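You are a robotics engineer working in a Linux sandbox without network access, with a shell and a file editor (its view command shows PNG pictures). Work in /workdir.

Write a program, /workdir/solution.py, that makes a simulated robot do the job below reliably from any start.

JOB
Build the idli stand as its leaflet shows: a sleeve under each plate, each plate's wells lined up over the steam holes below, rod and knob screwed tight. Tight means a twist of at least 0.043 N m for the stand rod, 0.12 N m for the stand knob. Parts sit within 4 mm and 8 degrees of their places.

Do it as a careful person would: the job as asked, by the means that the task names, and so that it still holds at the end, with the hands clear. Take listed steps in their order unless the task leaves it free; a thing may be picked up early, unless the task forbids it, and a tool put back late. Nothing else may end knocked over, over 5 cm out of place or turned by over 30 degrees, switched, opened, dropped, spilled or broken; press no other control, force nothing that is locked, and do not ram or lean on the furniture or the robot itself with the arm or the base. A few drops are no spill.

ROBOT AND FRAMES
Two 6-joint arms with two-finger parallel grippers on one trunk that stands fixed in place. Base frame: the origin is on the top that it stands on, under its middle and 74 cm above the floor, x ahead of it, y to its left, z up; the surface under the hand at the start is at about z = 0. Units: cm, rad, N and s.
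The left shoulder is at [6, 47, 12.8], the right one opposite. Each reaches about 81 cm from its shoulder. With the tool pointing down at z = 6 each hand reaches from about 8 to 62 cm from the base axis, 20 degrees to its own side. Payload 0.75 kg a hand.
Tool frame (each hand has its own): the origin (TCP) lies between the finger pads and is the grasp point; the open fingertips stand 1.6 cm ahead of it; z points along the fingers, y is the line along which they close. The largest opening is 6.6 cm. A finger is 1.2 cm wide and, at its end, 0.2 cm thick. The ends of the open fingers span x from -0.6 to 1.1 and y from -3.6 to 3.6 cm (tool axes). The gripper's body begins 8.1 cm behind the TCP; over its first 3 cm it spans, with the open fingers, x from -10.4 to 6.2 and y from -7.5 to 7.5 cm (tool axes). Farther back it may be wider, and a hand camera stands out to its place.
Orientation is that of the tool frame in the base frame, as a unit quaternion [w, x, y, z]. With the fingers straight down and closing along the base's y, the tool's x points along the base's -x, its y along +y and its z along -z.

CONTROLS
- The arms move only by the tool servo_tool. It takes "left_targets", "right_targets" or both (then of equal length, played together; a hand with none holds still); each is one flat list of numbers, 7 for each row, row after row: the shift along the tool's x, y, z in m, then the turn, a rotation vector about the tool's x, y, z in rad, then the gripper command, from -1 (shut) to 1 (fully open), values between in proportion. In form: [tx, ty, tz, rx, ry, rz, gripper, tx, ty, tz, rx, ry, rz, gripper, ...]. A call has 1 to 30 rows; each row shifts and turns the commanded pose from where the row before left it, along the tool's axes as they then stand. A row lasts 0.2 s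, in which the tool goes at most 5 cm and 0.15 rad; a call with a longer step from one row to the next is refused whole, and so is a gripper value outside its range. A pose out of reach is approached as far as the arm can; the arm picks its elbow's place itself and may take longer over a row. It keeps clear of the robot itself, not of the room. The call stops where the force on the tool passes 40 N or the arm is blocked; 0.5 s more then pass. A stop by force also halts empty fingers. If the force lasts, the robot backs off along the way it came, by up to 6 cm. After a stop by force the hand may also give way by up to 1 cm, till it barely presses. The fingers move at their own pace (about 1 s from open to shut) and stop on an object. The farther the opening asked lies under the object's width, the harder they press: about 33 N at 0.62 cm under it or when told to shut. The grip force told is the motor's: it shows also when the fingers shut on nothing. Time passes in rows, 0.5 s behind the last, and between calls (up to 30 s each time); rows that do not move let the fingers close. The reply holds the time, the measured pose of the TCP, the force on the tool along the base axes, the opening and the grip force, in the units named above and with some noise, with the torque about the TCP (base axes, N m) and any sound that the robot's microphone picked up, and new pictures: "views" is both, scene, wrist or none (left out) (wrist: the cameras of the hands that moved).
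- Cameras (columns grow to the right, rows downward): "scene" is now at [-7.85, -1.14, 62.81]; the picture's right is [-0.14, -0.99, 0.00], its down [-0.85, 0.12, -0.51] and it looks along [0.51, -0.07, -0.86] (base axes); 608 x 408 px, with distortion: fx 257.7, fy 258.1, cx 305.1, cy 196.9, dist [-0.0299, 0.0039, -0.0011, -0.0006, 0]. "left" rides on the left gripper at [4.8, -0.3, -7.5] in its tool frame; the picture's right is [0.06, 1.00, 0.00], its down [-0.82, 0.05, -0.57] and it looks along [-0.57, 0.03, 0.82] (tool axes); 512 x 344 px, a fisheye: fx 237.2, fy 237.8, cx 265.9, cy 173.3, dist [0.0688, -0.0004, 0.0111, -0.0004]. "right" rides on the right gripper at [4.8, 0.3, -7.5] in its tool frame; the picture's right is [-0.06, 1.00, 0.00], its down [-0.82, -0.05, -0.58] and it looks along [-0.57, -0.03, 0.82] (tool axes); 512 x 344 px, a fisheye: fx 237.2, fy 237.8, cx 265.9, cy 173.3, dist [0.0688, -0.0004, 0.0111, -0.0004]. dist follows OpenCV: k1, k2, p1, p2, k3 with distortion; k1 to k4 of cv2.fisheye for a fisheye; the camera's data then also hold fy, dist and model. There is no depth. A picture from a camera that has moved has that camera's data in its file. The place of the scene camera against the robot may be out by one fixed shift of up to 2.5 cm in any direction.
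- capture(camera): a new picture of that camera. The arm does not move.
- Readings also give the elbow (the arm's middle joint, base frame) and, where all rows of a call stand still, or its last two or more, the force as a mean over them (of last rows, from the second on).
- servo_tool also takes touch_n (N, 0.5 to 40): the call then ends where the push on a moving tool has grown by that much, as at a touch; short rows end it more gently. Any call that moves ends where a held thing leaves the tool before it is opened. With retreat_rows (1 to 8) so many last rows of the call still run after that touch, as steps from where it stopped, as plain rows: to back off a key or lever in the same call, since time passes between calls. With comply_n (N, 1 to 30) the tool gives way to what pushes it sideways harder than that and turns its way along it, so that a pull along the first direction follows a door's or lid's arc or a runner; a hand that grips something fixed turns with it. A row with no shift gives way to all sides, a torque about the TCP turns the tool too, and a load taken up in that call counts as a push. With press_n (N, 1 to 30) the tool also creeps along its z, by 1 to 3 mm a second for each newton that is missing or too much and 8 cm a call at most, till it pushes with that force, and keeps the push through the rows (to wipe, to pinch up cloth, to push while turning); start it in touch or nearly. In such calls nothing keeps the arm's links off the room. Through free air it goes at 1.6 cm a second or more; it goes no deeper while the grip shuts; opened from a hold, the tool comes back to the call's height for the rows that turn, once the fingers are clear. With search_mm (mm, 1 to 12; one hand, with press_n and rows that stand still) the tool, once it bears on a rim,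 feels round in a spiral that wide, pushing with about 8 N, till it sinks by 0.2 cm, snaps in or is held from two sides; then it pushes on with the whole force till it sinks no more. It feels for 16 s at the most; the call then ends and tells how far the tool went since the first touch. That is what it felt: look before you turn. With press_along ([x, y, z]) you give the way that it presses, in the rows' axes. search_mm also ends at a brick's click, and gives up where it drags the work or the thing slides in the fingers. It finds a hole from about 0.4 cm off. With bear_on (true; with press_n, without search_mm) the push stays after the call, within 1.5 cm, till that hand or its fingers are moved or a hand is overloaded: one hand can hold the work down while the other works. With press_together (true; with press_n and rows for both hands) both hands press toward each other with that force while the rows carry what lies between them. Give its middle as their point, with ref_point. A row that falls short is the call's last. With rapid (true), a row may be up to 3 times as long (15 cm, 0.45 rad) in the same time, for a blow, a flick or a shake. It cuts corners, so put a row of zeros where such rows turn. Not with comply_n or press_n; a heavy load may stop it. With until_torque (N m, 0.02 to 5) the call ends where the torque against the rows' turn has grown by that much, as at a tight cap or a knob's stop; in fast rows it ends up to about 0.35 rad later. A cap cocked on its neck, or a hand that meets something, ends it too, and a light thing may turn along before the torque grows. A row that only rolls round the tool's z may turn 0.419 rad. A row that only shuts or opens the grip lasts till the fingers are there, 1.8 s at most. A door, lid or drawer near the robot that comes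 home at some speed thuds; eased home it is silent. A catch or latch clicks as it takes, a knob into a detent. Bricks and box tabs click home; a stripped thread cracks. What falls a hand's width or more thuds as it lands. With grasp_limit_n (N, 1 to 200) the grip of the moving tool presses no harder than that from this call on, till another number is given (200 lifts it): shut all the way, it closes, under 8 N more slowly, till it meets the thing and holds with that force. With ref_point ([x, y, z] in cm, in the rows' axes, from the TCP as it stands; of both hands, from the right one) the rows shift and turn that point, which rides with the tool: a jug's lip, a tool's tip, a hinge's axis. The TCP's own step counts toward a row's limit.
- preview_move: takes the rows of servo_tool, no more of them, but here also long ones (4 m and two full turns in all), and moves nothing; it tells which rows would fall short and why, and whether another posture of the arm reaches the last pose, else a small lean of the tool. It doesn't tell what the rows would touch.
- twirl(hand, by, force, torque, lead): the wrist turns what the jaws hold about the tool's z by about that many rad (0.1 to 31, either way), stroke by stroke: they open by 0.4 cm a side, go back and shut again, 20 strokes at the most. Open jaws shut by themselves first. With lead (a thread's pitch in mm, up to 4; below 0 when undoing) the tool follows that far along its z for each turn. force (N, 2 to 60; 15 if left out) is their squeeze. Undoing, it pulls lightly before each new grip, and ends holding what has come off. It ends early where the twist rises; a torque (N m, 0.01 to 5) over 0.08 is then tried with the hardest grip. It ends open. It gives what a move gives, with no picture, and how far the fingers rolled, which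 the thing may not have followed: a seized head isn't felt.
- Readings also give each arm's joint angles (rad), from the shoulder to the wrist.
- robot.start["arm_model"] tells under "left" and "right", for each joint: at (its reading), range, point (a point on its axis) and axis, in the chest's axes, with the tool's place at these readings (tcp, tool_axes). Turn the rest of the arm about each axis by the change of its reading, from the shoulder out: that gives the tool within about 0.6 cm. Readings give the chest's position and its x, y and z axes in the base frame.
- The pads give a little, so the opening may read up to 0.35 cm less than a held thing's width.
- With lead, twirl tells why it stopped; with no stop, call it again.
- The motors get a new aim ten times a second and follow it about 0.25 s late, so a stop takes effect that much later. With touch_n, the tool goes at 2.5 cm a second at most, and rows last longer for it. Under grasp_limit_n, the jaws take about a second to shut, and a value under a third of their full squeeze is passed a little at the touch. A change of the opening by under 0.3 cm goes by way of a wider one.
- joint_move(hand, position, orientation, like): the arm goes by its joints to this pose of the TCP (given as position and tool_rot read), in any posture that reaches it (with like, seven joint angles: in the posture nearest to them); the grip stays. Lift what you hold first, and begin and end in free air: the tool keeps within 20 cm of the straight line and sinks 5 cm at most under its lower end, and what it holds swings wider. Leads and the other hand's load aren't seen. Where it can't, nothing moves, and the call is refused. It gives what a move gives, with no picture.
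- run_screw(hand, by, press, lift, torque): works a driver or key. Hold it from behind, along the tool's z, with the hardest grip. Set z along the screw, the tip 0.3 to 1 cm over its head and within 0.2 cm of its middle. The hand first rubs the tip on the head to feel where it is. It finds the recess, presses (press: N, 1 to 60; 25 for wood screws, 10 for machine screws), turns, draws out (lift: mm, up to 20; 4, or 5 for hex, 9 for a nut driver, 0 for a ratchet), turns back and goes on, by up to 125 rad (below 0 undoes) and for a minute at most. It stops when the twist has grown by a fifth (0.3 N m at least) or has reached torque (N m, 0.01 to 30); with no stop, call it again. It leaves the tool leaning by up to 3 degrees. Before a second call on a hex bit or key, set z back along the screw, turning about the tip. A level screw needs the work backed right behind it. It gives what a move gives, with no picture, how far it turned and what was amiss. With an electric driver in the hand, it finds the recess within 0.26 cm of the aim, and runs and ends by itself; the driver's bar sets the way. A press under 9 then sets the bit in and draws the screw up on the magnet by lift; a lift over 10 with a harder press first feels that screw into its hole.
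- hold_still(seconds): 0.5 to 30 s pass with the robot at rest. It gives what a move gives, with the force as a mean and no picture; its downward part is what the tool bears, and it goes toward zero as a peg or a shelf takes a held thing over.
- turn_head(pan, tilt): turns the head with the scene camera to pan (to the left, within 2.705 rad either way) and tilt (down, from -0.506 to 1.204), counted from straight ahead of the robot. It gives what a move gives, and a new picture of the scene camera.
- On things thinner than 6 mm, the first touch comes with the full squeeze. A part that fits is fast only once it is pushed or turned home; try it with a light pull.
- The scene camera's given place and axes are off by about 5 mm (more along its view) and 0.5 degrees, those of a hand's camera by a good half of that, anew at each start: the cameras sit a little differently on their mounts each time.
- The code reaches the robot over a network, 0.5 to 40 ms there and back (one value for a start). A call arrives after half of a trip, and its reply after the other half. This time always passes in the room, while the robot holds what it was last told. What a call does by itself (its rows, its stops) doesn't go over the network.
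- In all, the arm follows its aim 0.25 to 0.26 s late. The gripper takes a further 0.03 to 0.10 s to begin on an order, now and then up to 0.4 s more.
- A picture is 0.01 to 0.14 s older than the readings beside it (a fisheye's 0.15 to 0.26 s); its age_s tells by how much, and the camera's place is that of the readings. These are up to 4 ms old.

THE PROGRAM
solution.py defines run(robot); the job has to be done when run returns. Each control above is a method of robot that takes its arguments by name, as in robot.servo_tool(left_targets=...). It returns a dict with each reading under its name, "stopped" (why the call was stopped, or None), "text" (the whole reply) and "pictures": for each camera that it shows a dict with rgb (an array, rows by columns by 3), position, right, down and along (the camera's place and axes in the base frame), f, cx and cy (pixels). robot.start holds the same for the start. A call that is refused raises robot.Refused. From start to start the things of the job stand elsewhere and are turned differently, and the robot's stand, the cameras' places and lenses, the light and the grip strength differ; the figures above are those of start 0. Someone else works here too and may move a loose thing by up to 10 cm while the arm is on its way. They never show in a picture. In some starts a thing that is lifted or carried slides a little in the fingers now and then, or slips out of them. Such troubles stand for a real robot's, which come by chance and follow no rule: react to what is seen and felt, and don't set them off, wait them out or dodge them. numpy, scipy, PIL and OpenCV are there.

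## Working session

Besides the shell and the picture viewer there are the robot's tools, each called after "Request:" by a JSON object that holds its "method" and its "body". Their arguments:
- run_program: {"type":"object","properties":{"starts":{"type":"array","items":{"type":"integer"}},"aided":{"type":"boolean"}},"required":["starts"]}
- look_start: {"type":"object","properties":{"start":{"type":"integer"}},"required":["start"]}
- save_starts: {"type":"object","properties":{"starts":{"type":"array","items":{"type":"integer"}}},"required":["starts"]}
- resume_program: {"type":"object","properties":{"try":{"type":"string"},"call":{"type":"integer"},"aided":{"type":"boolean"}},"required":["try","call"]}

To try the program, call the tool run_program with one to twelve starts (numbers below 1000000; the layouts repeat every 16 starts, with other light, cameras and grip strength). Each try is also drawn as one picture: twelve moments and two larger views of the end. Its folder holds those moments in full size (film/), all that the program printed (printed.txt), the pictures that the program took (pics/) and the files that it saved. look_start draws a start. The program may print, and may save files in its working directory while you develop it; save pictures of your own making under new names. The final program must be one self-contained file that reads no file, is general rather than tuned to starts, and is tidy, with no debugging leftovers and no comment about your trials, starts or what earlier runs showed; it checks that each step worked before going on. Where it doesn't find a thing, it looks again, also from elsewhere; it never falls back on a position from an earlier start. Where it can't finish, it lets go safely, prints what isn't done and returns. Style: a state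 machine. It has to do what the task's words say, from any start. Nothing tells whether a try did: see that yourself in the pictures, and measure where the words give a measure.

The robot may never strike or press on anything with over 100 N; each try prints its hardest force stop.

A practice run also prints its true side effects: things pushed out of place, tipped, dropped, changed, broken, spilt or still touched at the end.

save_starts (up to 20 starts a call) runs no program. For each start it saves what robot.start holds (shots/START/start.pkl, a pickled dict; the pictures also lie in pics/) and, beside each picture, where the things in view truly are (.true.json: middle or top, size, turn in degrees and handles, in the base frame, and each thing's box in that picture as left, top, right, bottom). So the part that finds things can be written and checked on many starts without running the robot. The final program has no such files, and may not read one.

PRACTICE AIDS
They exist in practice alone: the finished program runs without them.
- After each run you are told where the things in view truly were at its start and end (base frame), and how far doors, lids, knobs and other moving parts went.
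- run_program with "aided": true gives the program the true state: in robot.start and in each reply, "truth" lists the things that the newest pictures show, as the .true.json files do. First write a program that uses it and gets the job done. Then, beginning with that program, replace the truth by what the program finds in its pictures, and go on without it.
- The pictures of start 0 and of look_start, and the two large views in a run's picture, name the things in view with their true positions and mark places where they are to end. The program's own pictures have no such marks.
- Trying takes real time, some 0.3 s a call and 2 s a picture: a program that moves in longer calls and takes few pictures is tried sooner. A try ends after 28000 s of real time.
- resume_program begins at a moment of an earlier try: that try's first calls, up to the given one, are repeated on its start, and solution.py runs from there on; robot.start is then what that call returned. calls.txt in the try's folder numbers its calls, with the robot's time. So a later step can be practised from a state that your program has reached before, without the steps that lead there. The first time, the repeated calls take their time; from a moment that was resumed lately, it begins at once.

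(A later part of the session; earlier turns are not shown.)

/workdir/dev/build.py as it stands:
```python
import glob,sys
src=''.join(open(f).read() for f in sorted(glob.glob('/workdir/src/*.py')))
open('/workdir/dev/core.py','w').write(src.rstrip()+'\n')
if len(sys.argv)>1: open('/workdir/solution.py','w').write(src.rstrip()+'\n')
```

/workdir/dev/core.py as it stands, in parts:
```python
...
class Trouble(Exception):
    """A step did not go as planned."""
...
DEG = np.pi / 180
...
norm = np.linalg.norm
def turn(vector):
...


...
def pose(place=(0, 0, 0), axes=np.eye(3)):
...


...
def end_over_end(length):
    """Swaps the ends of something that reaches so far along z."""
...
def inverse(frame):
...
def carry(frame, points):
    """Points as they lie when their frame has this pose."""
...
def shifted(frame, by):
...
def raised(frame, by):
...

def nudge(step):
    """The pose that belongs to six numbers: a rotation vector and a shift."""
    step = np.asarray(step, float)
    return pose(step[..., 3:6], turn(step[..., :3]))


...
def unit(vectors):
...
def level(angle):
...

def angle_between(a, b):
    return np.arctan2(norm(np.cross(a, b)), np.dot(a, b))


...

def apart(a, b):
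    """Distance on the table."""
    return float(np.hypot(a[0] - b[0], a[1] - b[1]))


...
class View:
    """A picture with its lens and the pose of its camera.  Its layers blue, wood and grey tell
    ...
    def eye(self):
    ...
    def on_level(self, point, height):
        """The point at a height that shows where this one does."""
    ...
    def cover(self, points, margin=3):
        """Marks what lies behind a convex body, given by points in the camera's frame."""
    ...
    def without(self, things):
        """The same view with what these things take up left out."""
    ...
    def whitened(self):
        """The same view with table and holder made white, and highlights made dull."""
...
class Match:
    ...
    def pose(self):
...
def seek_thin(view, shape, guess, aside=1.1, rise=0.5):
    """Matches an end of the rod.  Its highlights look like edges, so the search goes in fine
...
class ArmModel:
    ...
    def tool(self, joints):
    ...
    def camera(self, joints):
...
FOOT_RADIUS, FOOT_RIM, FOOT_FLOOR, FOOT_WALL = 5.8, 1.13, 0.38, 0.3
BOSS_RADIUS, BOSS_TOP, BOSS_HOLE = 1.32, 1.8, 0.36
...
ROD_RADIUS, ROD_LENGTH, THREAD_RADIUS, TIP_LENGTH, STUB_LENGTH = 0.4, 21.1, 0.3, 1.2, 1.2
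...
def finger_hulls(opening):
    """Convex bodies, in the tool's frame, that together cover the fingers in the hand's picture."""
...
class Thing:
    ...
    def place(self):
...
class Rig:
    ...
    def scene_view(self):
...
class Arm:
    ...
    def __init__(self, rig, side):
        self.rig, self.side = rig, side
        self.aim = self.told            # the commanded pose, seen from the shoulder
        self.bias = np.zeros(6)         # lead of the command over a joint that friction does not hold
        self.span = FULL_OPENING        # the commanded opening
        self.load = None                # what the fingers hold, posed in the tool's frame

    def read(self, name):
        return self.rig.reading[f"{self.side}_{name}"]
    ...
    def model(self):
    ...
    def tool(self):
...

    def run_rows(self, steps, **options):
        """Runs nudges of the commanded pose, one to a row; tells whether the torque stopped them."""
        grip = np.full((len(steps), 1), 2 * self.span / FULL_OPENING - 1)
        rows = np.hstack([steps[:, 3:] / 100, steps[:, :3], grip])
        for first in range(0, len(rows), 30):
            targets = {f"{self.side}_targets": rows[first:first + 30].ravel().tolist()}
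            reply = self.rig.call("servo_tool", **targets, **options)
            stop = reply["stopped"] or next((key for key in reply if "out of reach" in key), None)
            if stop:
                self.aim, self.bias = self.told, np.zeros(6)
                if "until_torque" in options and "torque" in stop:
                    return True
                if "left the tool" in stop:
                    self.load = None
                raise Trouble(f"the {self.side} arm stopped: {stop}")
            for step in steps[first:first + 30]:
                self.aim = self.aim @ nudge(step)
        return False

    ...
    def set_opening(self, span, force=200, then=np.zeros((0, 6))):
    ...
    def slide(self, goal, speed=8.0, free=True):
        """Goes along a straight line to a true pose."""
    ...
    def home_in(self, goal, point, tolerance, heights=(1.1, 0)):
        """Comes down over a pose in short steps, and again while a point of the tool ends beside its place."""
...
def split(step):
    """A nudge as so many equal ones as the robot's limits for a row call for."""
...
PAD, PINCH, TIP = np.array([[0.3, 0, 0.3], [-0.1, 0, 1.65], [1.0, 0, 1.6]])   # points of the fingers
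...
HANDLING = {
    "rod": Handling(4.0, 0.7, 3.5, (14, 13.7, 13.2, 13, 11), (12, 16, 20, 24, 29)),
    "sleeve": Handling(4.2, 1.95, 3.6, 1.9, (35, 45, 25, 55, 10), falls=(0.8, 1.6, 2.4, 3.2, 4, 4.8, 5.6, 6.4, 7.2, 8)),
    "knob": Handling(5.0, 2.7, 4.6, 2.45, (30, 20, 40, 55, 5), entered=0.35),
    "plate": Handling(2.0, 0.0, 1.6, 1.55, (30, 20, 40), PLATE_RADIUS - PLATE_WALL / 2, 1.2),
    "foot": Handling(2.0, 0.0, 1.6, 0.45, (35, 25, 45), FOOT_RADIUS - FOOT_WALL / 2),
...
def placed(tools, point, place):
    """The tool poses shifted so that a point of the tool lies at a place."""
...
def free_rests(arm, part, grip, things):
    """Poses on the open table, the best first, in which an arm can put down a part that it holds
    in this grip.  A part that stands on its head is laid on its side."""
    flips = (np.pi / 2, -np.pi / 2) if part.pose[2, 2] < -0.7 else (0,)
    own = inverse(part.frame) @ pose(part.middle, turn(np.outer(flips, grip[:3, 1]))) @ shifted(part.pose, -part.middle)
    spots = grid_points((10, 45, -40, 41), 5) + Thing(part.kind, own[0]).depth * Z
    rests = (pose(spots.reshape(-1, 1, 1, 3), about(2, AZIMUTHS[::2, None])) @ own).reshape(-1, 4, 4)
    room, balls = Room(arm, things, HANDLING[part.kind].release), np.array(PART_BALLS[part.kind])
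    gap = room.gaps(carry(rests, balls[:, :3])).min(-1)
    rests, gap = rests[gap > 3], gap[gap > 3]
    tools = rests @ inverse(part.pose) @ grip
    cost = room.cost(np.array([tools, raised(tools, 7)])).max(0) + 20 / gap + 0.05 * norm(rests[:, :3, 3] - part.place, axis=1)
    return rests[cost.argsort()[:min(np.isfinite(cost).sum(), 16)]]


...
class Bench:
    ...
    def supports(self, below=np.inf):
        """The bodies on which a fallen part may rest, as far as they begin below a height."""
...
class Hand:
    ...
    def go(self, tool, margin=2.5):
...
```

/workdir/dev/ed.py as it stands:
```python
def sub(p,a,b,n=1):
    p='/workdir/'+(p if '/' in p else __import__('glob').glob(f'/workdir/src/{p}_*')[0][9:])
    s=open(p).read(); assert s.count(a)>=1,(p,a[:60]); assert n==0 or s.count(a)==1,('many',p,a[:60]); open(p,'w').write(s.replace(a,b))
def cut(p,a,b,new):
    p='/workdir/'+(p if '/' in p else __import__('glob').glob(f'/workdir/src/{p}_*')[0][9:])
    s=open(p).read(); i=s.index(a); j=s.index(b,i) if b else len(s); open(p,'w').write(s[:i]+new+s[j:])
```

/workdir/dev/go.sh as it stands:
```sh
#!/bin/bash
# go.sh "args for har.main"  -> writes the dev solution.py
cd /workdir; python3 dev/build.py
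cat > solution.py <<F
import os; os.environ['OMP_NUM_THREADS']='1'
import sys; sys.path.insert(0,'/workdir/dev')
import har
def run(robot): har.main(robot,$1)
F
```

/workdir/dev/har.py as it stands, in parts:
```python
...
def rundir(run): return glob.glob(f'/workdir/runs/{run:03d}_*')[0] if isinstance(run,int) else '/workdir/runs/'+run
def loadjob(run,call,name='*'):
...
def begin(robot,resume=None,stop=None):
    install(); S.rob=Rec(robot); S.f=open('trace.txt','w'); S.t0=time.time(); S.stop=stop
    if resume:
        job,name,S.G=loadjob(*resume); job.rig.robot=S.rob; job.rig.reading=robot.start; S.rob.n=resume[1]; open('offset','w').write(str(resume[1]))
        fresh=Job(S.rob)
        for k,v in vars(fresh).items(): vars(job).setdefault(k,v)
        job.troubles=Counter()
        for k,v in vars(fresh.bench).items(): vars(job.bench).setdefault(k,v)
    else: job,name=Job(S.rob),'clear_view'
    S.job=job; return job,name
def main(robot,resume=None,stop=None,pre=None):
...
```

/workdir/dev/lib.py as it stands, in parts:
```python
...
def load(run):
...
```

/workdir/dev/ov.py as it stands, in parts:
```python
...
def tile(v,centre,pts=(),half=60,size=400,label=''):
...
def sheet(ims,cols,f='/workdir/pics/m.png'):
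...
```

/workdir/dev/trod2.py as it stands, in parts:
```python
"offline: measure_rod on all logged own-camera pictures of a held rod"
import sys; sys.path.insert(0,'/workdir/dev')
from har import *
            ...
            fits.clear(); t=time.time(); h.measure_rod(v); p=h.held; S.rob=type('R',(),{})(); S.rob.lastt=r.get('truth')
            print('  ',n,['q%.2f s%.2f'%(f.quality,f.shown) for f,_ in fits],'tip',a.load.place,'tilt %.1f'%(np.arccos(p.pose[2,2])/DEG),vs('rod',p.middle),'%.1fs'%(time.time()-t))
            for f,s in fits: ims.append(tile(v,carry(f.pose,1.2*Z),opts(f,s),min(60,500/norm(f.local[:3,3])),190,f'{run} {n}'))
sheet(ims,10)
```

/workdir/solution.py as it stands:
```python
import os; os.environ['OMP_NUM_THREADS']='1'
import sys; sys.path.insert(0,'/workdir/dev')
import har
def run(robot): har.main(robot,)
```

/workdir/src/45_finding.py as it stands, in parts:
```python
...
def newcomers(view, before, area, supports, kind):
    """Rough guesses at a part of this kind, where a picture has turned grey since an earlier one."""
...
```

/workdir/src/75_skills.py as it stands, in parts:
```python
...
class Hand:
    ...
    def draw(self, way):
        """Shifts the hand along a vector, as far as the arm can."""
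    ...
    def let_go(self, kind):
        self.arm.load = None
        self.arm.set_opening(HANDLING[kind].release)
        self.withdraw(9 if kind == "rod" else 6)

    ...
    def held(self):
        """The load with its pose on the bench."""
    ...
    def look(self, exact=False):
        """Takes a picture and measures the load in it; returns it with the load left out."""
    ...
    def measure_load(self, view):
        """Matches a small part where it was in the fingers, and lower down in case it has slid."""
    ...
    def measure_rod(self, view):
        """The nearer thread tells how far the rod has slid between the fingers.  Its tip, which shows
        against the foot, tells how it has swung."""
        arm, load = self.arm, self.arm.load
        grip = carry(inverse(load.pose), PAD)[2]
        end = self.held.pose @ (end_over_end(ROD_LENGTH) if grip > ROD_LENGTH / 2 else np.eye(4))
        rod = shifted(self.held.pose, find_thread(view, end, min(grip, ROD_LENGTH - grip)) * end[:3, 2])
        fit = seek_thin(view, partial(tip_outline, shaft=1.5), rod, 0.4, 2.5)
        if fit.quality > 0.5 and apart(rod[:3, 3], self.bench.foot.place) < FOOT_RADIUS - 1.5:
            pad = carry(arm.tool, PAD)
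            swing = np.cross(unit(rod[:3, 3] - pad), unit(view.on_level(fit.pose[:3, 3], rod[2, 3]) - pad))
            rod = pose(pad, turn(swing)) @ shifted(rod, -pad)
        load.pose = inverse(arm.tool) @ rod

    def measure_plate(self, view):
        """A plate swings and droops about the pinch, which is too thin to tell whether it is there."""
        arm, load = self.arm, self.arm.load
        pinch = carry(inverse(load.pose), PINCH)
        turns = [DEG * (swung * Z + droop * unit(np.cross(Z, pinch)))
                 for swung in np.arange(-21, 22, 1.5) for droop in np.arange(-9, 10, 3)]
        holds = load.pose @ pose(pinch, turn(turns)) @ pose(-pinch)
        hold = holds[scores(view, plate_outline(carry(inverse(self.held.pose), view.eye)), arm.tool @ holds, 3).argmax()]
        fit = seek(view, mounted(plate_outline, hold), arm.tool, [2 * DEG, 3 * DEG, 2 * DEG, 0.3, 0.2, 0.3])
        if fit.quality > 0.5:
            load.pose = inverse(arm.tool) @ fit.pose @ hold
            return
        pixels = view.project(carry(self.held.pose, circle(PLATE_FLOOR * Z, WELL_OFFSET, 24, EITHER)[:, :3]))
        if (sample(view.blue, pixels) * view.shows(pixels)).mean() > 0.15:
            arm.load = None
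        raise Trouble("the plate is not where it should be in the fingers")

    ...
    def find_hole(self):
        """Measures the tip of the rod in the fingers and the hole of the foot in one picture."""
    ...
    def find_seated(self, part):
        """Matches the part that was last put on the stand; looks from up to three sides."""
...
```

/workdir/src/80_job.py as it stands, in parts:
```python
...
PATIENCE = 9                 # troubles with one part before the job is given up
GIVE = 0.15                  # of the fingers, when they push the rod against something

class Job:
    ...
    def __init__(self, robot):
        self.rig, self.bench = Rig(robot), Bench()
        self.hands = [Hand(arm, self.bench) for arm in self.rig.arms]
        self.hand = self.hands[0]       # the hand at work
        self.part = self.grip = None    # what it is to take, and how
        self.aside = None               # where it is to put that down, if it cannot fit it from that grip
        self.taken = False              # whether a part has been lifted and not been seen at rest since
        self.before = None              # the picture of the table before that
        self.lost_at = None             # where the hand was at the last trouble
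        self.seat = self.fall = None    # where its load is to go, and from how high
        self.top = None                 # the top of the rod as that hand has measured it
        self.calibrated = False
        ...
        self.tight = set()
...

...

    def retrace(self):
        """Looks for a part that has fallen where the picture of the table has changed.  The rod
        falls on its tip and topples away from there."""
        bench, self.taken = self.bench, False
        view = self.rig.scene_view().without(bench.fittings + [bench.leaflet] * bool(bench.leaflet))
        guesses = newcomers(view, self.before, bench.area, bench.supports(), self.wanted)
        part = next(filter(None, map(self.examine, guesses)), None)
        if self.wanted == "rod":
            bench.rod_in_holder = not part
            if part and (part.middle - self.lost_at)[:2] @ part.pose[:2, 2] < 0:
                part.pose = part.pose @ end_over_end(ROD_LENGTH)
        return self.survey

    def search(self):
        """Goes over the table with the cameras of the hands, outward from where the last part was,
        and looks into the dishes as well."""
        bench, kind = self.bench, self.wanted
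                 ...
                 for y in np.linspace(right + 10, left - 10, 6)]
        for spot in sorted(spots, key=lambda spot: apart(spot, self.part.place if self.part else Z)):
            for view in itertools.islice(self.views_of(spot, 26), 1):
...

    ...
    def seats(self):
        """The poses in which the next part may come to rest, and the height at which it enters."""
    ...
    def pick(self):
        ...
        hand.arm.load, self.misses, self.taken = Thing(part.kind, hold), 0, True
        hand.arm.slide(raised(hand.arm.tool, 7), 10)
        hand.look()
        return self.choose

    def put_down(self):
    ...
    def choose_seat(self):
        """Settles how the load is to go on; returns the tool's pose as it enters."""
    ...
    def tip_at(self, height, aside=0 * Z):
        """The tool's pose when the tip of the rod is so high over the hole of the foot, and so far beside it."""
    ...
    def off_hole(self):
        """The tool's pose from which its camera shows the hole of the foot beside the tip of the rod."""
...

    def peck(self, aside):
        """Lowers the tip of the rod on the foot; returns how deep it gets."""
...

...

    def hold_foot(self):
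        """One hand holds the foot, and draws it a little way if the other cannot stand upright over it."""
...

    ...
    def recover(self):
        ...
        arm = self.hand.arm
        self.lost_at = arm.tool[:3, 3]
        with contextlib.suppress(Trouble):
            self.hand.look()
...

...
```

```bash
cd /workdir && python3 - <<'F'
import sys; sys.path.insert(0,'/workdir/dev')
from ed import *
cut('10','def angle_between','def apart','')
sub('60','''        self.load = None                # what the fingers hold, posed in the tool's frame
''','''        self.load = None                # what the fingers hold, posed in the tool's frame
        self.parted = 0 * Z             # where the last load was when it left them
''')
sub('60','''    def run_rows(self, steps''','''    def unload(self):
        if self.load:
            self.parted, self.load = carry(self.tool, self.load.place), None

    def run_rows(self, steps''')
sub('60','''                    self.load = None
''','''                    self.unload()
''')
sub('75','''        self.arm.load = None
        self.arm.set_opening(HANDLING''','''        self.arm.unload()
        self.arm.set_opening(HANDLING''')
sub('75','''            arm.load = None
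            raise Trouble(f"the {load.kind} is not in''','''            arm.unload()
            raise Trouble(f"the {load.kind} is not in''')
sub('75','''            arm.load = None
        raise Trouble("the plate is not where''','''            arm.unload()
        raise Trouble("the plate is not where''')
sub('80','''        self.lost_at = None             # where the hand was at the last trouble
''','')
sub('80','''        self.lost_at = arm.tool[:3, 3]
''','')
cut('80','    def retrace(self):','    def search','''    def retrace(self):
        """Looks for a part that has fallen where the picture of the table has changed.  The rod
        falls on its tip and topples away from there, unless it drops into the foot or the holder."""
        bench, parted, self.taken = self.bench, self.hand.arm.parted, False
        view = self.rig.scene_view().without(bench.fittings + [bench.leaflet] * bool(bench.leaflet))
        guesses = newcomers(view, self.before, bench.area, bench.supports(), self.wanted)
        part = next(filter(None, map(self.examine, guesses)), None)
        if self.wanted == "rod" and not part:
            rod = Thing("rod", self.seats()[0][0])
            bench.stack += [rod] * bool(self.hand.find_seated(rod))
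            bench.rod_in_holder = not bench.stack
        elif self.wanted == "rod" and (part.middle - parted)[:2] @ part.pose[:2, 2] < 0:
            part.pose = part.pose @ end_over_end(ROD_LENGTH)
        return self.survey

''')
sub('80','''apart(spot, self.part.place if self.part else Z))''','''apart(spot, self.hand.arm.parted))''')
sub('80','''        hand.arm.slide(raised(hand.arm.tool, 7), 10)
        hand.look()
        return self.choose
''','''        hand.draw(7 * Z)
        hand.look()
        slid = part.place[2] + 7 - hand.held.place[2]
        if slid > 1.5:
            hand.draw(slid * Z)
        return self.choose
''')
cut('80','    def peck(self, aside):','    def hold_foot','''    def peck(self, aside, push):
        """Lowers the tip of the rod on the foot, aiming so far below its top; returns how deep it gets."""
        hand, arm = self.hand, self.hand.arm
        hand.find_hole()
        arm.home_in(self.tip_at(0.5, aside), arm.load.place, 0.08, (2.2, 1, 0))
        arm.slide(self.tip_at(-push, aside), 3, free=False)
        return self.bench.foot.place[2] + BOSS_TOP - GIVE * push - hand.held.place[2]

    def bring_rod(self):
        """Holds the rod over the foot and feels, beside the hole, how high the foot is for this arm."""
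        self.misses += 1
        self.choose_seat()
        self.hand.go(self.off_hole())
        foot = self.bench.foot
        foot.pose[2, 3] = np.clip(foot.place[2] - self.peck(0.7 * self.hand.arm.tool[:3, 1], 0.6), -0.4, 0.4)
        return self.insert_rod

    def insert_rod(self):
        """Tries the hole where it is seen, and then a little to each side."""
        hand, arm = self.hand, self.hand.arm
        for aside in (0 * Z, 0 * Z, *0.14 * level(np.array([0, 180, 90, 270]) * DEG)):
            hand.draw(2 * Z)
            arm.slide(self.off_hole())
            if self.peck(aside, 0.85) > 0.25:
                arm.slide(raised(arm.tool, 0.05), 3, free=False)
                self.top, self.bench.foot.pose[2, 3] = self.bench.foot.place, 0
                return self.release
        raise Trouble("the rod does not go into the foot")

''')
sub('80','GIVE = 0.15                  # of the fingers, when they push the rod against something','GIVE = 0.18                  # share of a push on the rod by which the fingers give way')
F
grep -n "misses" src/80_job.py; sed -i 's/Job,.peck.,lambda r,j,a:/Job,"peck",lambda r,j,a,p:/' dev/har.py; grep -n "peck" dev/har.py | cut -c1-120
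python3 - <<'F'
s=open('/workdir/dev/har.py').read()
s=s.replace("        for k,v in vars(fresh.bench).items(): vars(job.bench).setdefault(k,v)\n","        for k,v in vars(fresh.bench).items(): vars(job.bench).setdefault(k,v)\n        for a in job.rig.arms: vars(a).setdefault('parted',0*Z)\n")
open('/workdir/dev/har.py','w').write(s)
F
python3 dev/build.py; OMP_NUM_THREADS=1 python3 dev/trod2.py 27 31 32 33 34 35 | cut -c1-150
```

```text
27:        self.misses = 0                 # tries to fit the present load
92:                    misses = calibration.solve()
94:        if np.median(misses) > 5:
114:        if load and (self.aside is not None or self.misses > 4):
254:        hand.arm.load, self.misses, self.taken = Thing(part.kind, hold), 0, True
308:        self.misses += 1
380:        self.misses += 1
93:    patch(Job,"peck",lambda r,j,a,p:log('    peck',a,'depth %.2f'%r,'foot',j.bench.foot.place))
100:STATES={n for n in STATES if callable(vars(Job).get(n)) and vars(Job)[n].__code__.co_argcount==1}-{'seats','choose_s
27 hold [ 4.93  0.07 14.71] tilt 18.0
   46 ['q0.80 s1.00'] tip [ 4.91  0.07 14.64] tilt 0.3 | true [46.0, 14.2, 18.6] err [-0.05  0.04 -0.12] yaw -91.0 tilt 1 0.0s
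   48 ['q0.86 s1.00'] tip [ 4.56  0.09 14.77] tilt 0.2 | true [29.8, 6.9, 16.7] err [ 0.11 -0.07 -0.17] yaw -105.0 tilt 0 0.0s
31 hold [ 4.82  0.03 14.68] tilt 17.6
   47 ['q0.80 s1.00'] tip [ 4.74  0.03 14.42] tilt 0.9 | true [46.1, 14.4, 18.7] err [-0.1   0.04 -0.06] yaw -91.0 tilt 2 0.0s
   49 ['q0.54 s1.00'] tip [ 4.39  0.1  14.52] tilt 0.3 | true [29.9, 6.9, 16.4] err [ 0.1  -0.03 -0.11] yaw -120.0 tilt 0 0.0s
   53 ['q0.54 s1.00'] tip [ 4.79  0.04 14.38] tilt 2.5 | true [29.8, 6.8, 14.1] err [ 0.05  0.08 -0.01] yaw -121.0 tilt 1 0.0s
   59 ['q0.92 s1.00'] tip [ 4.33  0.03 14.54] tilt 1.0 | true [29.9, 6.6, 16.6] err [ 0.1  -0.06 -0.07] yaw -120.0 tilt 1 0.0s
   63 ['q0.73 s1.00'] tip [ 4.53 -0.01 14.44] tilt 1.7 | true [29.7, 6.9, 14.2] err [ 0.04  0.04 -0.07] yaw -120.0 tilt 1 0.0s
   69 ['q0.92 s1.00'] tip [ 4.33  0.01 14.52] tilt 0.4 | true [29.7, 6.5, 16.9] err [ 0.08 -0.02 -0.06] yaw -120.0 tilt 1 0.0s
   77 ['q0.59 s1.00'] tip [ 4.51 -0.04 14.45] tilt 1.7 | true [29.8, 7.0, 13.9] err [ 0.   -0.02 -0.08] yaw -120.0 tilt 2 0.0s
   83 ['q0.92 s1.00'] tip [ 4.34 -0.01 14.52] tilt 0.6 | true [29.7, 6.4, 16.8] err [ 0.09 -0.02 -0.05] yaw -121.0 tilt 1 0.0s
32 hold [ 4.73  0.02 14.33] tilt 17.6
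   50 ['q0.50 s1.00'] tip [ 4.77  0.02 14.47] tilt 0.2 | true [38.4, -5.2, 18.5] err [-0.33 -0.1   0.11] yaw -90.0 tilt 1 0.0s
   52 ['q0.68 s1.00'] tip [ 4.2  -0.14 14.64] tilt 1.0 | true [18.9, -13.6, 16.4] err [-0.09 -0.01 -0.03] yaw -61.0 tilt 1 0.0s
33 hold [ 4.78  0.05 14.42] tilt 17.8
   46 ['q0.55 s1.00'] tip [ 4.73  0.05 14.25] tilt 0.2  0.0s
   48 ['q0.70 s1.00'] tip [ 4.37 -0.05 14.36] tilt 0.9  0.0s
   61 ['q0.76 s1.00'] tip [ 4.85  0.   14.13] tilt 1.8  0.0s
   69 ['q0.59 s1.00'] tip [ 4.98  0.07 14.13] tilt 2.6  0.0s
   75 ['q0.73 s1.00'] tip [ 4.71 -0.04 14.2 ] tilt 1.2  0.0s
   94 ['q0.92 s1.00'] tip [ 5.22 -0.09 13.96] tilt 2.6  0.0s
   100 ['q0.62 s1.00'] tip [ 5.49  0.01 13.9 ] tilt 3.2  0.0s
   106 ['q0.76 s1.00'] tip [ 5.24 -0.02 14.02] tilt 1.7  0.0s
   113 ['q0.54 s1.00'] tip [ 4.85 -0.03 14.13] tilt 0.6  0.0s
34 hold [ 3.16  0.07 14.03] tilt 12.1
   47 ['q0.60 s1.00'] tip [ 3.17  0.07 14.04] tilt 0.3  0.0s
   49 ['q0.54 s1.00'] tip [ 2.84 -0.09 14.11] tilt 1.8  0.0s
   56 ['q0.95 s1.00'] tip [ 3.44  0.04 13.88] tilt 4.5  0.0s
35 hold [ 3.18 -0.03 14.13] tilt 12.1
   47 ['q0.68 s1.00'] tip [ 3.65 -0.03 16.33] tilt 0.4 | true [38.7, -2.8, 16.1] err [-0.1  -0.08  0.07] yaw -87.0 tilt 1 0.0s
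   49 ['q0.51 s1.00'] tip [ 3.74  0.02 16.32] tilt 3.6 | true [21.7, -13.3, 14.4] err [-0.06 -0.17  0.06] yaw -59.0 tilt 3 0.0s
   65 ['q0.15 s1.00'] tip [ 3.48  0.02 15.14] tilt 3.3 | true [21.6, -14.3, 15.3] err [-0.02  0.63  0.19] yaw -64.0 tilt 9 0.0s
   81 ['q0.35 s1.00'] tip [ 3.45  0.02 15.01] tilt 8.7 | true [21.8, -14.5, 15.4] err [-0.04  1.34  0.18] yaw -73.0 tilt 15 0.0s
```

```bash
cd /workdir && python3 - <<'F'
import sys; sys.path.insert(0,'/workdir/dev')
from ed import *
cut('75','''        fit = seek_thin(view, partial(tip_outline, shaft=1.5), rod, 0.4, 2.5)''','''        load.pose = inverse(arm.tool) @ rod''','''        if apart(rod[:3, 3], self.bench.foot.place) < FOOT_RADIUS - 1.5:
            pad = carry(arm.tool, PAD)
            fit = max((seek_thin(view, partial(tip_outline, shaft=1.5), turned(rod, pad, swing * arm.tool[:3, 1]), 0.4, 1.8)
                       for swing in np.array([0, -3, 3, -6, 6]) * DEG), key=lambda fit: fit.quality * fit.shown)
            if fit.quality > 0.42:
                tip = view.on_level(fit.pose[:3, 3], rod[2, 3])
                rod = turned(rod, pad, np.cross(unit(rod[:3, 3] - pad), unit(tip - pad)))
''')
sub('10','def nudge(step):','''def turned(frame, pivot, vector):
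    return pose(pivot, turn(vector)) @ shifted(frame, -pivot)


def nudge(step):''')
sub('75','''        holds = load.pose @ pose(pinch, turn(turns)) @ pose(-pinch)''','''        holds = load.pose @ turned(np.eye(4), pinch, turns)''')
sub('65','''inverse(part.frame) @ pose(part.middle, turn(np.outer(flips, grip[:3, 1]))) @ shifted(part.pose, -part.middle)''','''inverse(part.frame) @ turned(part.pose, part.middle, np.outer(flips, grip[:3, 1]))''')
F
grep -n "turned" src/*.py | cut -c1-140; sed -i "s/for f,s in fits: ims/for f,s in sorted(fits,key=lambda x:-x[0].quality)[:1]: ims/; s/\['q%.2f s%.2f'%(f.quality,f.shown) for f,_ in fits\]/' '.join('%.2f'%f.quality for f,_ in fits)/" dev/trod2.py; python3 dev/build.py;  OMP_NUM_THREADS=1 python3 dev/trod2.py 27 31 32 33 34 35 | cut -c1-150
```

```text
src/10_geometry.py:93:def turned(frame, pivot, vector):
src/45_finding.py:187:    """Rough guesses at a part of this kind, where a picture has turned grey since an earlier one."""
src/65_plans.py:105:    own = inverse(part.frame) @ turned(part.pose, part.middle, np.outer(flips, grip[:3, 1]))
src/65_plans.py:133:    room, turned = Room(arm, things, arm.span, arm.load), pointing(AZIMUTHS, tilts)
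src/65_plans.py:134:    tools = np.array([placed(turned, carry(arm.model.mount, (distance + 3 * step) * SIGHT), points[0])
src/65_plans.py:141:    """Poses near a tool pose, and turned much like it, from which the camera sees the points, and their costs."""
src/75_skills.py:74:            fit = max((seek_thin(view, partial(tip_outline, shaft=1.5), turned(rod, pad, swing * arm.tool[:3, 1]), 0.4, 
src/75_skills.py:78:                rod = turned(rod, pad, np.cross(unit(rod[:3, 3] - pad), unit(tip - pad)))
src/75_skills.py:87:        holds = load.pose @ turned(np.eye(4), pinch, turns)
src/75_skills.py:108:        """Pictures of a small thing from several sides, with the tool turned as it will be at work."""
src/80_job.py:24:        self.twist = 0.0                # by how much the plates below the top one are turned off their places
src/80_job.py:25:        self.heights = {}               # of rod and knob before they were turned
src/80_job.py:451:        """Takes the top plate by its rim once more and sets it down as it should be turned."""
27 hold [ 4.93  0.07 14.71] tilt 18.0
   46  tip [ 4.91  0.07 14.64] tilt 0.3 | true [46.0, 14.2, 18.6] err [-0.05  0.04 -0.12] yaw -91.0 tilt 1 0.0s
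   48 0.89 0.92 0.41 0.31 0.54 tip [ 4.57  0.08 14.76] tilt 0.1 | true [29.8, 6.9, 16.7] err [ 0.1  -0.07 -0.17] yaw -105.0 tilt 0 0.1s
31 hold [ 4.82  0.03 14.68] tilt 17.6
   47  tip [ 4.74  0.03 14.42] tilt 0.9 | true [46.1, 14.4, 18.7] err [-0.1   0.04 -0.06] yaw -91.0 tilt 2 0.0s
   49 0.49 0.92 0.72 0.33 0.59 tip [ 4.35  0.07 14.53] tilt 0.2 | true [29.9, 6.9, 16.4] err [ 0.1  -0.04 -0.11] yaw -120.0 tilt 0 0.1s
   53 0.54 0.65 0.70 0.44 0.36 tip [ 4.58  0.   14.45] tilt 1.8 | true [29.8, 6.8, 14.1] err [ 0.05  0.02 -0.01] yaw -121.0 tilt 1 0.1s
   59 0.92 0.89 0.52 0.16 0.57 tip [ 4.34  0.03 14.54] tilt 1.0 | true [29.9, 6.6, 16.6] err [ 0.1  -0.05 -0.07] yaw -120.0 tilt 1 0.1s
   63 0.62 0.35 0.57 0.19 0.36 tip [ 4.54 -0.02 14.44] tilt 1.7 | true [29.7, 6.9, 14.2] err [ 0.04  0.05 -0.07] yaw -120.0 tilt 1 0.1s
   69 0.92 0.89 0.69 0.16 0.49 tip [ 4.33  0.01 14.52] tilt 0.4 | true [29.7, 6.5, 16.9] err [ 0.08 -0.02 -0.06] yaw -120.0 tilt 1 0.1s
   77 0.62 0.32 0.75 0.24 0.18 tip [ 4.35 -0.05 14.49] tilt 1.1 | true [29.8, 7.0, 13.9] err [ 0.01 -0.07 -0.08] yaw -120.0 tilt 2 0.1s
   83 0.92 0.35 0.59 0.17 0.44 tip [ 4.36 -0.   14.49] tilt 0.7 | true [29.7, 6.4, 16.8] err [ 0.09 -0.01 -0.03] yaw -121.0 tilt 1 0.1s
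32 hold [ 4.73  0.02 14.33] tilt 17.6
   50  tip [ 4.77  0.02 14.47] tilt 0.2 | true [38.4, -5.2, 18.5] err [-0.33 -0.1   0.11] yaw -90.0 tilt 1 0.0s
   52 0.65 0.92 0.49 0.34 0.40 tip [ 4.28 -0.11 14.62] tilt 0.7 | true [18.9, -13.6, 16.4] err [-0.1  -0.04 -0.03] yaw -61.0 tilt 1 0.1s
33 hold [ 4.78  0.05 14.42] tilt 17.8
   46  tip [ 4.73  0.05 14.25] tilt 0.2  0.0s
   48 0.65 0.92 0.24 0.32 0.24 tip [ 4.4  -0.08 14.35] tilt 0.8  0.1s
   61 0.92 0.32 0.89 0.30 0.42 tip [ 4.74 -0.   14.17] tilt 1.3  0.1s
   69 0.57 0.54 0.76 0.35 0.21 tip [ 4.84  0.06 14.15] tilt 2.0  0.1s
   75 0.78 0.81 0.46 0.27 0.54 tip [ 4.69 -0.02 14.2 ] tilt 1.1  0.1s
   94 0.95 0.17 0.89 0.30 0.45 tip [ 5.2  -0.09 13.97] tilt 2.5  0.1s
   100 0.62 0.62 0.60 0.32 0.59 tip [ 5.47  0.01 13.91] tilt 3.1  0.1s
   106 0.78 0.92 0.49 0.32 0.67 tip [ 5.23 -0.04 14.02] tilt 1.6  0.1s
   113 0.75 0.47 0.42 0.44 0.05 tip [ 5.08 -0.07 14.05] tilt 0.4  0.1s
34 hold [ 3.16  0.07 14.03] tilt 12.1
   47  tip [ 3.17  0.07 14.04] tilt 0.3  0.0s
   49 0.46 0.78 0.37 0.36 0.13 tip [ 2.8  -0.1  14.12] tilt 1.6  0.1s
   56 0.76 0.32 0.95 0.17 0.46 tip [ 3.45  0.03 13.86] tilt 4.6  0.1s
35 hold [ 3.18 -0.03 14.13] tilt 12.1
   47  tip [ 3.65 -0.03 16.33] tilt 0.4 | true [38.7, -2.8, 16.1] err [-0.1  -0.08  0.07] yaw -87.0 tilt 1 0.0s
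   49 0.51 0.41 0.41 0.19 0.25 tip [ 3.74  0.02 16.31] tilt 3.6 | true [21.7, -13.3, 14.4] err [-0.07 -0.17  0.06] yaw -59.0 tilt 3 0.1s
   65 0.15 0.25 0.33 0.27 0.33 tip [ 3.48  0.02 15.14] tilt 3.2 | true [21.6, -14.3, 15.3] err [-0.03  0.63  0.19] yaw -64.0 tilt 9 0.1s
   81 0.30 0.46 0.24 0.46 0.42 tip [ 2.08 -0.03 15.23] tilt 14.0 | true [21.8, -14.5, 15.4] err [-0.02  1.74  0.27] yaw -73.0 tilt 15 0.1s
```

```bash
cd /workdir && python3 - <<'F'
import sys; sys.path.insert(0,'/workdir/dev')
from ed import *
sub('75','if fit.quality > 0.42:','if fit.quality > 0.55:')
sub('65','room, turned = Room','room, aimed = Room')
sub('65','placed(turned, carry','placed(aimed, carry')
F
python3 dev/build.py; cat > /tmp/n4.py <<'F'
import sys; sys.path.insert(0,'/workdir/dev')
from har import *
for run in (32,34):
    d=rundir(run); L=load(d)
    for f in sorted(glob.glob(d+'/job_*_aim.pkl')+glob.glob(d+'/job_*_thread.pkl')):
        c=int(f.split('job_')[1][:4]); job,_,_=pickle.load(open(f,'rb')); h=job.hand; a=h.arm
        if a.load.kind=='plate': continue
        job.rig.reading=[e[2] for e in L[:c+1] if 'left_position' in e[2]][-1]; v=View(L[c][2]['pictures'][a.side]); v.pose=a.model.camera(a.joints)
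        for hull in finger_hulls(a.opening): v.cover(carry(inverse(a.model.mount),hull))
        p0=h.held.pose; out=[]
        for s in (0,.4,.9,1.5,2):
            a.load.pose=inverse(a.tool)@raised(p0,s); t=time.time(); h.measure_load(v); out.append('%.2f'%norm(h.held.place-p0[:3,3]))
        print(run,c,a.load.kind,*out,'%.2fs'%(time.time()-t),end=' | ')
F
OMP_NUM_THREADS=1 python3 /tmp/n4.py
```

```text
32 153 sleeve 0.01 0.02 0.01 0.01 0.00 0.11s | 32 160 sleeve 0.00 0.01 0.01 0.01 0.00 0.09s | 32 216 sleeve 0.01 0.02 0.01 0.01 0.01 0.10s | 32 221 sleeve 0.04 0.04 0.06 0.06 0.04 0.14s | 32 278 sleeve 0.01 0.05 0.02 0.02 0.01 0.15s | 32 283 sleeve 0.00 0.01 0.02 0.02 0.01 0.10s | 32 343 sleeve 0.05 0.23 0.23 0.23 0.06 0.10s | 32 348 sleeve 0.02 0.11 0.07 0.07 0.03 0.16s | 32 411 sleeve 0.00 0.01 0.01 0.01 0.01 0.12s | 32 417 sleeve 0.00 0.01 0.01 0.01 0.01 0.08s | 32 476 sleeve 0.01 0.01 0.00 0.00 0.02 0.12s | 32 482 sleeve 0.00 0.02 0.01 0.01 0.01 0.15s | 32 547 knob 0.02 0.11 0.04 0.04 0.08 0.08s | 32 555 knob 0.03 0.04 0.03 0.03 0.02 0.14s | 34 132 sleeve 0.01 0.04 0.05 0.05 0.04 0.14s | 34 137 sleeve 0.00 0.01 0.01 0.01 0.03 0.07s | 34 194 sleeve 0.15 0.08 0.11 0.11 0.00 0.13s | 34 198 sleeve 0.00 0.01 0.01 0.01 0.01 0.14s | 34 255 sleeve 0.03 0.03 0.03 0.03 0.03 0.07s | 34 261 sleeve 0.00 0.01 0.01 0.01 0.03 0.10s | 34 316 sleeve 0.00 0.03 0.01 0.01 0.03 0.13s | 34 331 sleeve 0.05 0.11 0.02 0.02 0.01 0.07s | 34 337 sleeve 0.14 0.14 0.13 0.13 0.13 0.08s | 
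```

```bash
cd /workdir && dev/go.sh "resume=(35,34,'pick')"
```

```text
(no output)
```

Request:
{"method": "resume_program", "body": {"try": "035_start49", "call": 34, "aided": true}}

```text
start 49: the program ran to its end; ended at 3120 s after 1664 calls; force stops 0; side effects: none; picture: runs/036_start49/film.png
truly, at the start (base frame, cm): idli stand foot middle [23.2, -12.5, 0.9], turned -90.0 degrees; spacer sleeve middle [35.2, -2.1, 2.4], turned -52.0 degrees; idli plate middle [21.5, 9.5, 1.2], turned -168.0 degrees; spacer sleeve middle [2.9, -15.3, 1.4], turned -32.0 degrees; idli plate middle [30.2, -37.3, 1.2], turned -44.0 degrees; spacer sleeve middle [13.3, -31.7, 1.4], turned -170.0 degrees; idli plate middle [16.0, 30.8, 1.2], turned -154.0 degrees; spacer sleeve middle [45.0, -2.6, 1.0], turned 94.0 degrees; idli plate middle [24.3, -59.6, 1.2], turned 114.0 degrees; spacer sleeve middle [24.7, -2.5, 1.4], turned -126.0 degrees; idli plate middle [41.0, 27.9, 1.2], turned 155.0 degrees; spacer sleeve middle [35.1, -22.6, 1.4], turned 64.0 degrees; idli plate middle [52.6, -46.1, 1.2], turned 55.0 degrees; stand rod middle [38.8, -3.0, 11.6], turned -88.0 degrees; stand knob middle [5.7, -20.7, 1.6], turned -127.0 degrees; sleeve holder middle [39.3, -10.0, 2.0], turned -88.0 degrees
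truly, at the end (base frame, cm): idli stand foot middle [20.7, -9.6, 0.9], turned -89.0 degrees; idli plate middle [20.8, -9.6, 4.6], turned -90.0 degrees; idli plate middle [20.7, -9.6, 7.7], turned -30.0 degrees; idli plate middle [20.7, -9.6, 10.8], turned -90.0 degrees; spacer sleeve middle [45.0, -2.6, 1.0], turned 94.0 degrees; idli plate middle [24.3, -59.6, 1.2], turned 114.0 degrees; idli plate middle [20.7, -9.6, 13.9], turned -150.0 degrees; idli plate middle [20.7, -9.5, 17.0], turned 150.0 degrees; stand rod middle [20.7, -9.6, 11.2], turned -47.0 degrees; stand knob middle [5.7, -20.7, 1.6], turned -127.0 degrees; idli leaflet middle [56.3, -12.9, 13.3], turned -91.0 degrees
aim: the right arm stopped: stopped in row 10 (right hand): the held thing left the tool; the commanded pose is now the measured one
search: no sleeve is to be found
search: no sleeve is to be found
search: no sleeve is to be found
search: no sleeve is to be found
search: no sleeve is to be found
search: no sleeve is to be found
search: no sleeve is to be found
search: no sleeve is to be found
search: no sleeve is to be found
Not done: fit the sleeve, fit the plate, fit the knob, tighten the knob
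calls 1698 real 6904 stack 11 troubles Counter({11: 9, 10: 1})
```

```bash
cd /workdir
grep -n "==" runs/036_start49/trace.txt | grep -v "choose\|plan\|survey" | awk '{printf "%s %s %s %s | ",$2,$4,$5,$8}' | cut -c1-3500; echo; grep "loose" runs/036_start49/trace.txt | awk '{printf "%s:%s ",$1,$3}'
```

```text
34 pick n=0 real=0 | 48 bring_rod n=0 real=35 | 57 insert_rod n=0 real=59 | 74 release n=0 real=99 | 76 check n=1 real=103 | 80 hold_foot n=1 real=115 | 89 screw_rod n=1 real=141 | 123 check_rod n=1 real=330 | 132 pick n=1 real=356 | 141 aim n=1 real=381 | 147 thread n=1 real=399 | 157 lower n=1 real=423 | 160 release n=1 real=433 | 162 check n=2 real=437 | 166 pick n=2 real=451 | 175 aim n=2 real=476 | 180 thread n=2 real=494 | 187 lower n=2 real=511 | 190 release n=2 real=523 | 192 check n=3 real=528 | 196 look_closer n=3 real=543 | 203 pick n=3 real=575 | 212 aim n=3 real=601 | 217 thread n=3 real=619 | 224 lower n=3 real=636 | 227 release n=3 real=652 | 229 check n=4 real=657 | 234 pick n=4 real=673 | 243 aim n=4 real=700 | 247 thread n=4 real=717 | 254 lower n=4 real=736 | 257 release n=4 real=751 | 259 check n=5 real=756 | 264 pick n=5 real=776 | 274 aim n=5 real=808 | 280 thread n=5 real=835 | 286 lower n=5 real=850 | 289 release n=5 real=869 | 291 check n=6 real=875 | 295 pick n=6 real=889 | 304 aim n=6 real=918 | 309 thread n=6 real=939 | 316 lower n=6 real=957 | 319 release n=6 real=971 | 321 check n=7 real=976 | 325 pick n=7 real=993 | 334 aim n=7 real=1020 | 339 thread n=7 real=1039 | 346 lower n=7 real=1058 | 349 release n=7 real=1077 | 351 check n=8 real=1083 | 356 pick n=8 real=1097 | 365 aim n=8 real=1121 | 370 thread n=8 real=1143 | 377 lower n=8 real=1159 | 380 release n=8 real=1175 | 382 check n=9 real=1186 | 386 pick n=9 real=1203 | 395 aim n=9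 real=1235 | 401 thread n=9 real=1258 | 408 lower n=9 real=1275 | 411 release n=9 real=1292 | 413 check n=10 real=1298 | 418 pick n=10 real=1314 | 427 aim n=10 real=1341 | 429 recover n=10 real=1354 | 432 retrace n=10 real=1362 | 443 pick n=10 real=1404 | 452 aim n=10 real=1429 | 457 thread n=10 real=1454 | 464 lower n=10 real=1470 | 467 release n=10 real=1485 | 469 check n=11 real=1491 | 473 look_closer n=11 real=1505 | 479 search n=11 real=1534 | 604 recover n=11 real=2060 | 607 look_closer n=11 real=2068 | 613 look_closer n=11 real=2098 | 619 search n=11 real=2130 | 744 recover n=11 real=2668 | 747 look_closer n=11 real=2677 | 753 look_closer n=11 real=2712 | 759 search n=11 real=2747 | 879 recover n=11 real=3282 | 882 look_closer n=11 real=3289 | 888 look_closer n=11 real=3315 | 894 search n=11 real=3339 | == n=11 right  | == n=11 right  | == n=11 right  | == n=11 right  | == n=11 right  | == n=11 right  | == n=11 right  | == n=11 right  | == n=11 right  | == n=11 right  | == n=11 right  | == n=11 right  | == n=11 right  | == n=11 right  | == n=11 right  | == n=11 right  | == n=11 right  | == n=11 right  | == n=11 right  | == n=11 right  | == n=11 right  | 

80:ppppppksssssS 132:ppppppksssssS 166:ppppppkssssS 196:pppppkssssS 203:pppppkssssS 234:pppppksssS 264:ppppksssS 295:ppppkssS 325:pppkssS 356:pppksS 386:ppksS 418:ppkS 432:ppkS 443:pkSp 473:pkS 479:pkS 607:pSk 613:pSk 619:pSk 747:pSk 753:pSk 759:pSk 882:pSk 888:pSk 894:pSk 1017:pSk 1023:pSk 1029:pSk 1152:pSk 1158:pSk 1164:pSk 1287:pSk 1293:pSk 1299:pSk 1423:pSk 1429:pSk 1435:pSk 1555:pSk 1561:pSk 1567:pSk 
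```

```bash
cd /workdir && grep "examine" runs/036_start49/trace.txt | head -12 | cut -c1-220; sed -n '/ 48 == bring_rod/,/ 80 == hold_foot/p' runs/036_start49/trace.txt | grep -v slide | cut -c1-170; cat > /tmp/n5.py <<'F'
import sys; sys.path.insert(0,'/workdir/dev')
from har import *
from ov import tile,sheet,opts
job,_,G=loadjob(36,473,'look_closer'); L=load(rundir(36)); off=34; D=[]
P=carry(G,[45,-2.6,1.0]); print(P)
ims=[]
for n in list(range(197,203))+list(range(474,479))+list(range(608,619)):
    r=L[n-off][2]
    if 'left_position' in r: job.rig.reading=r
    for a in job.rig.arms:
        if a.side in (r.get('pictures') or {}):
            v=View(r['pictures'][a.side]); v.pose=a.model.camera(a.joints)
            for hull in finger_hulls(a.opening): v.cover(carry(inverse(a.model.mount),hull))
            ims.append(tile(v,P,[],55,300,f'{n}')); ims.append(tile((lambda w:(setattr(w,'rgb',w.smooth),w)[1])(v.whitened()),P,[],55,300,f'{n}')); D.append((n,v)); print(n,(v.eye-P).round())
pickle.dump((D,P,job.bench,job.part),open('/tmp/wedge.pkl','wb'))
sheet(ims,4)
F
OMP_NUM_THREADS=1 python3 /tmp/n5.py
```

```text
 201     examine [44.66 -2.46  1.11] -> None
 437     examine [ 35.2  -25.8    2.78] -> None
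 441     examine [ 32.   -22.2    2.78] -> ('plate', array([ 34.04, -25.38,   2.32]), array([0.09, 0.05, 0.99]), '| true [34.7, -25.1, 1.2] err [-0.24 -0.41  1.12] yaw 94.0 tilt 0')
 477     examine [44.63 -2.53  1.1 ] -> None
 483     examine [20.34 -9.5  18.2 ] -> None
 488     examine [ 23.77 -59.3    2.45] -> None
 503     examine [  5.52 -20.2    1.4 ] -> None
 510     examine [44.17 -2.8   1.4 ] -> None
 515     examine [26.25 -6.16  1.4 ] -> None
 533     examine [53.69 10.12  1.4 ] -> None
 542     examine [45.38 -0.28  1.4 ] -> None
 548     examine [54.9   9.52  1.4 ] -> None
  48 == bring_rod n=0 right t=97 real=35
  48     seat az90 t12 fall 0.0
  50     seek <genexpr> q0.46 s1.00 d[-0.07 -0.09 -0.62] r[ 0. -0. -0.]
  50     seek <genexpr> q0.57 s1.00 d[ 0.02  0.01 -0.18] r[-0.  0. -0.]
  50     seek <genexpr> q0.46 s1.00 d[0.09 0.14 0.33] r[ 0.  0. -0.]
  50     seek <genexpr> q0.17 s1.00 d[ 0.12  0.15 -0.16] r[ 0. -0. -0.]
  50     seek <genexpr> q0.15 s1.00 d[0.07 0.11 1.79] r[-0.  0. -0.]
  50     held rod [ 21.36 -13.48  16.85] tilt 4.0 yaw -30.3 w 0.67 | true [21.7, -14.0, 16.9] err [ 0.05  0.34 -0.05] yaw -48.0 tilt 1
  50     seek find_hole q0.86 s0.77 d[-0.15 -0.07  0.16] r[ 0.1  0.  -0. ]
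  50     seek find_hole q0.74 s0.92 d[ 0.01 -0.05 -0.  ] r[0. 0. 0.]
  57     peck [-0.7   0.01 -0.01] depth -0.07 foot [ 22.77 -12.42   0.  ]
  57 == insert_rod n=0 right t=107 real=59
  60     seek <genexpr> q0.46 s1.00 d[ 0.02 -0.03  0.78] r[-0.  0. -0.]
  60     seek <genexpr> q0.19 s1.00 d[0.05 0.03 0.7 ] r[0. 0. 0.]
  60     seek <genexpr> q0.70 s1.00 d[-0.11 -0.04 -1.58] r[ 0. -0.  0.]
  60     seek <genexpr> q0.27 s1.00 d[-0.   -0.04 -0.05] r[-0.  0.  0.]
  60     seek <genexpr> q0.41 s1.00 d[-0.13 -0.17  1.7 ] r[ 0. -0. -0.]
  60     held rod [ 21.26 -13.98  16.92] tilt 3.8 yaw -30.0 w 0.67 | true [21.6, -14.1, 16.8] err [ 0.04 -0.06  0.12] yaw -48.0 tilt 4
  60     seek find_hole q0.90 s0.72 d[0.02 0.06 0.18] r[ 0.  0. -0.]
  60     seek find_hole q0.83 s0.69 d[-0.   -0.07 -0.  ] r[0. 0. 0.]
  73     peck [0. 0. 0.] depth 0.41 foot [ 22.81 -12.39   0.07]
  74 == release n=0 right t=126 real=99
  76     let go
  76 == check n=1 right t=129 real=103
  78     seek find_seated q0.87 s1.00 d[ 0.   -0.09  0.13] r[-0. -0.  0.]
  78 == survey n=1 right t=131 real=109
  80   loose ppppppksssssS foot [ 22.81 -12.39] | true [23.2, -12.5, 0.9] err [-0.02 -0.07 -0.01] yaw -90.0 tilt 0
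  80 == choose n=1 right t=134 real=115
  80 == hold_foot n=1 right t=134 real=115
[44.65 -2.5   1.  ]
199 [-10.   1.  13.]
201 [-6. -9. 16.]
475 [-9.  0. 12.]
477 [ -6. -10.  15.]
609 [-9.  0. 12.]
611 [ -6. -10.  15.]
615 [-9.  0. 13.]
617 [ -6. -10.  15.]
```

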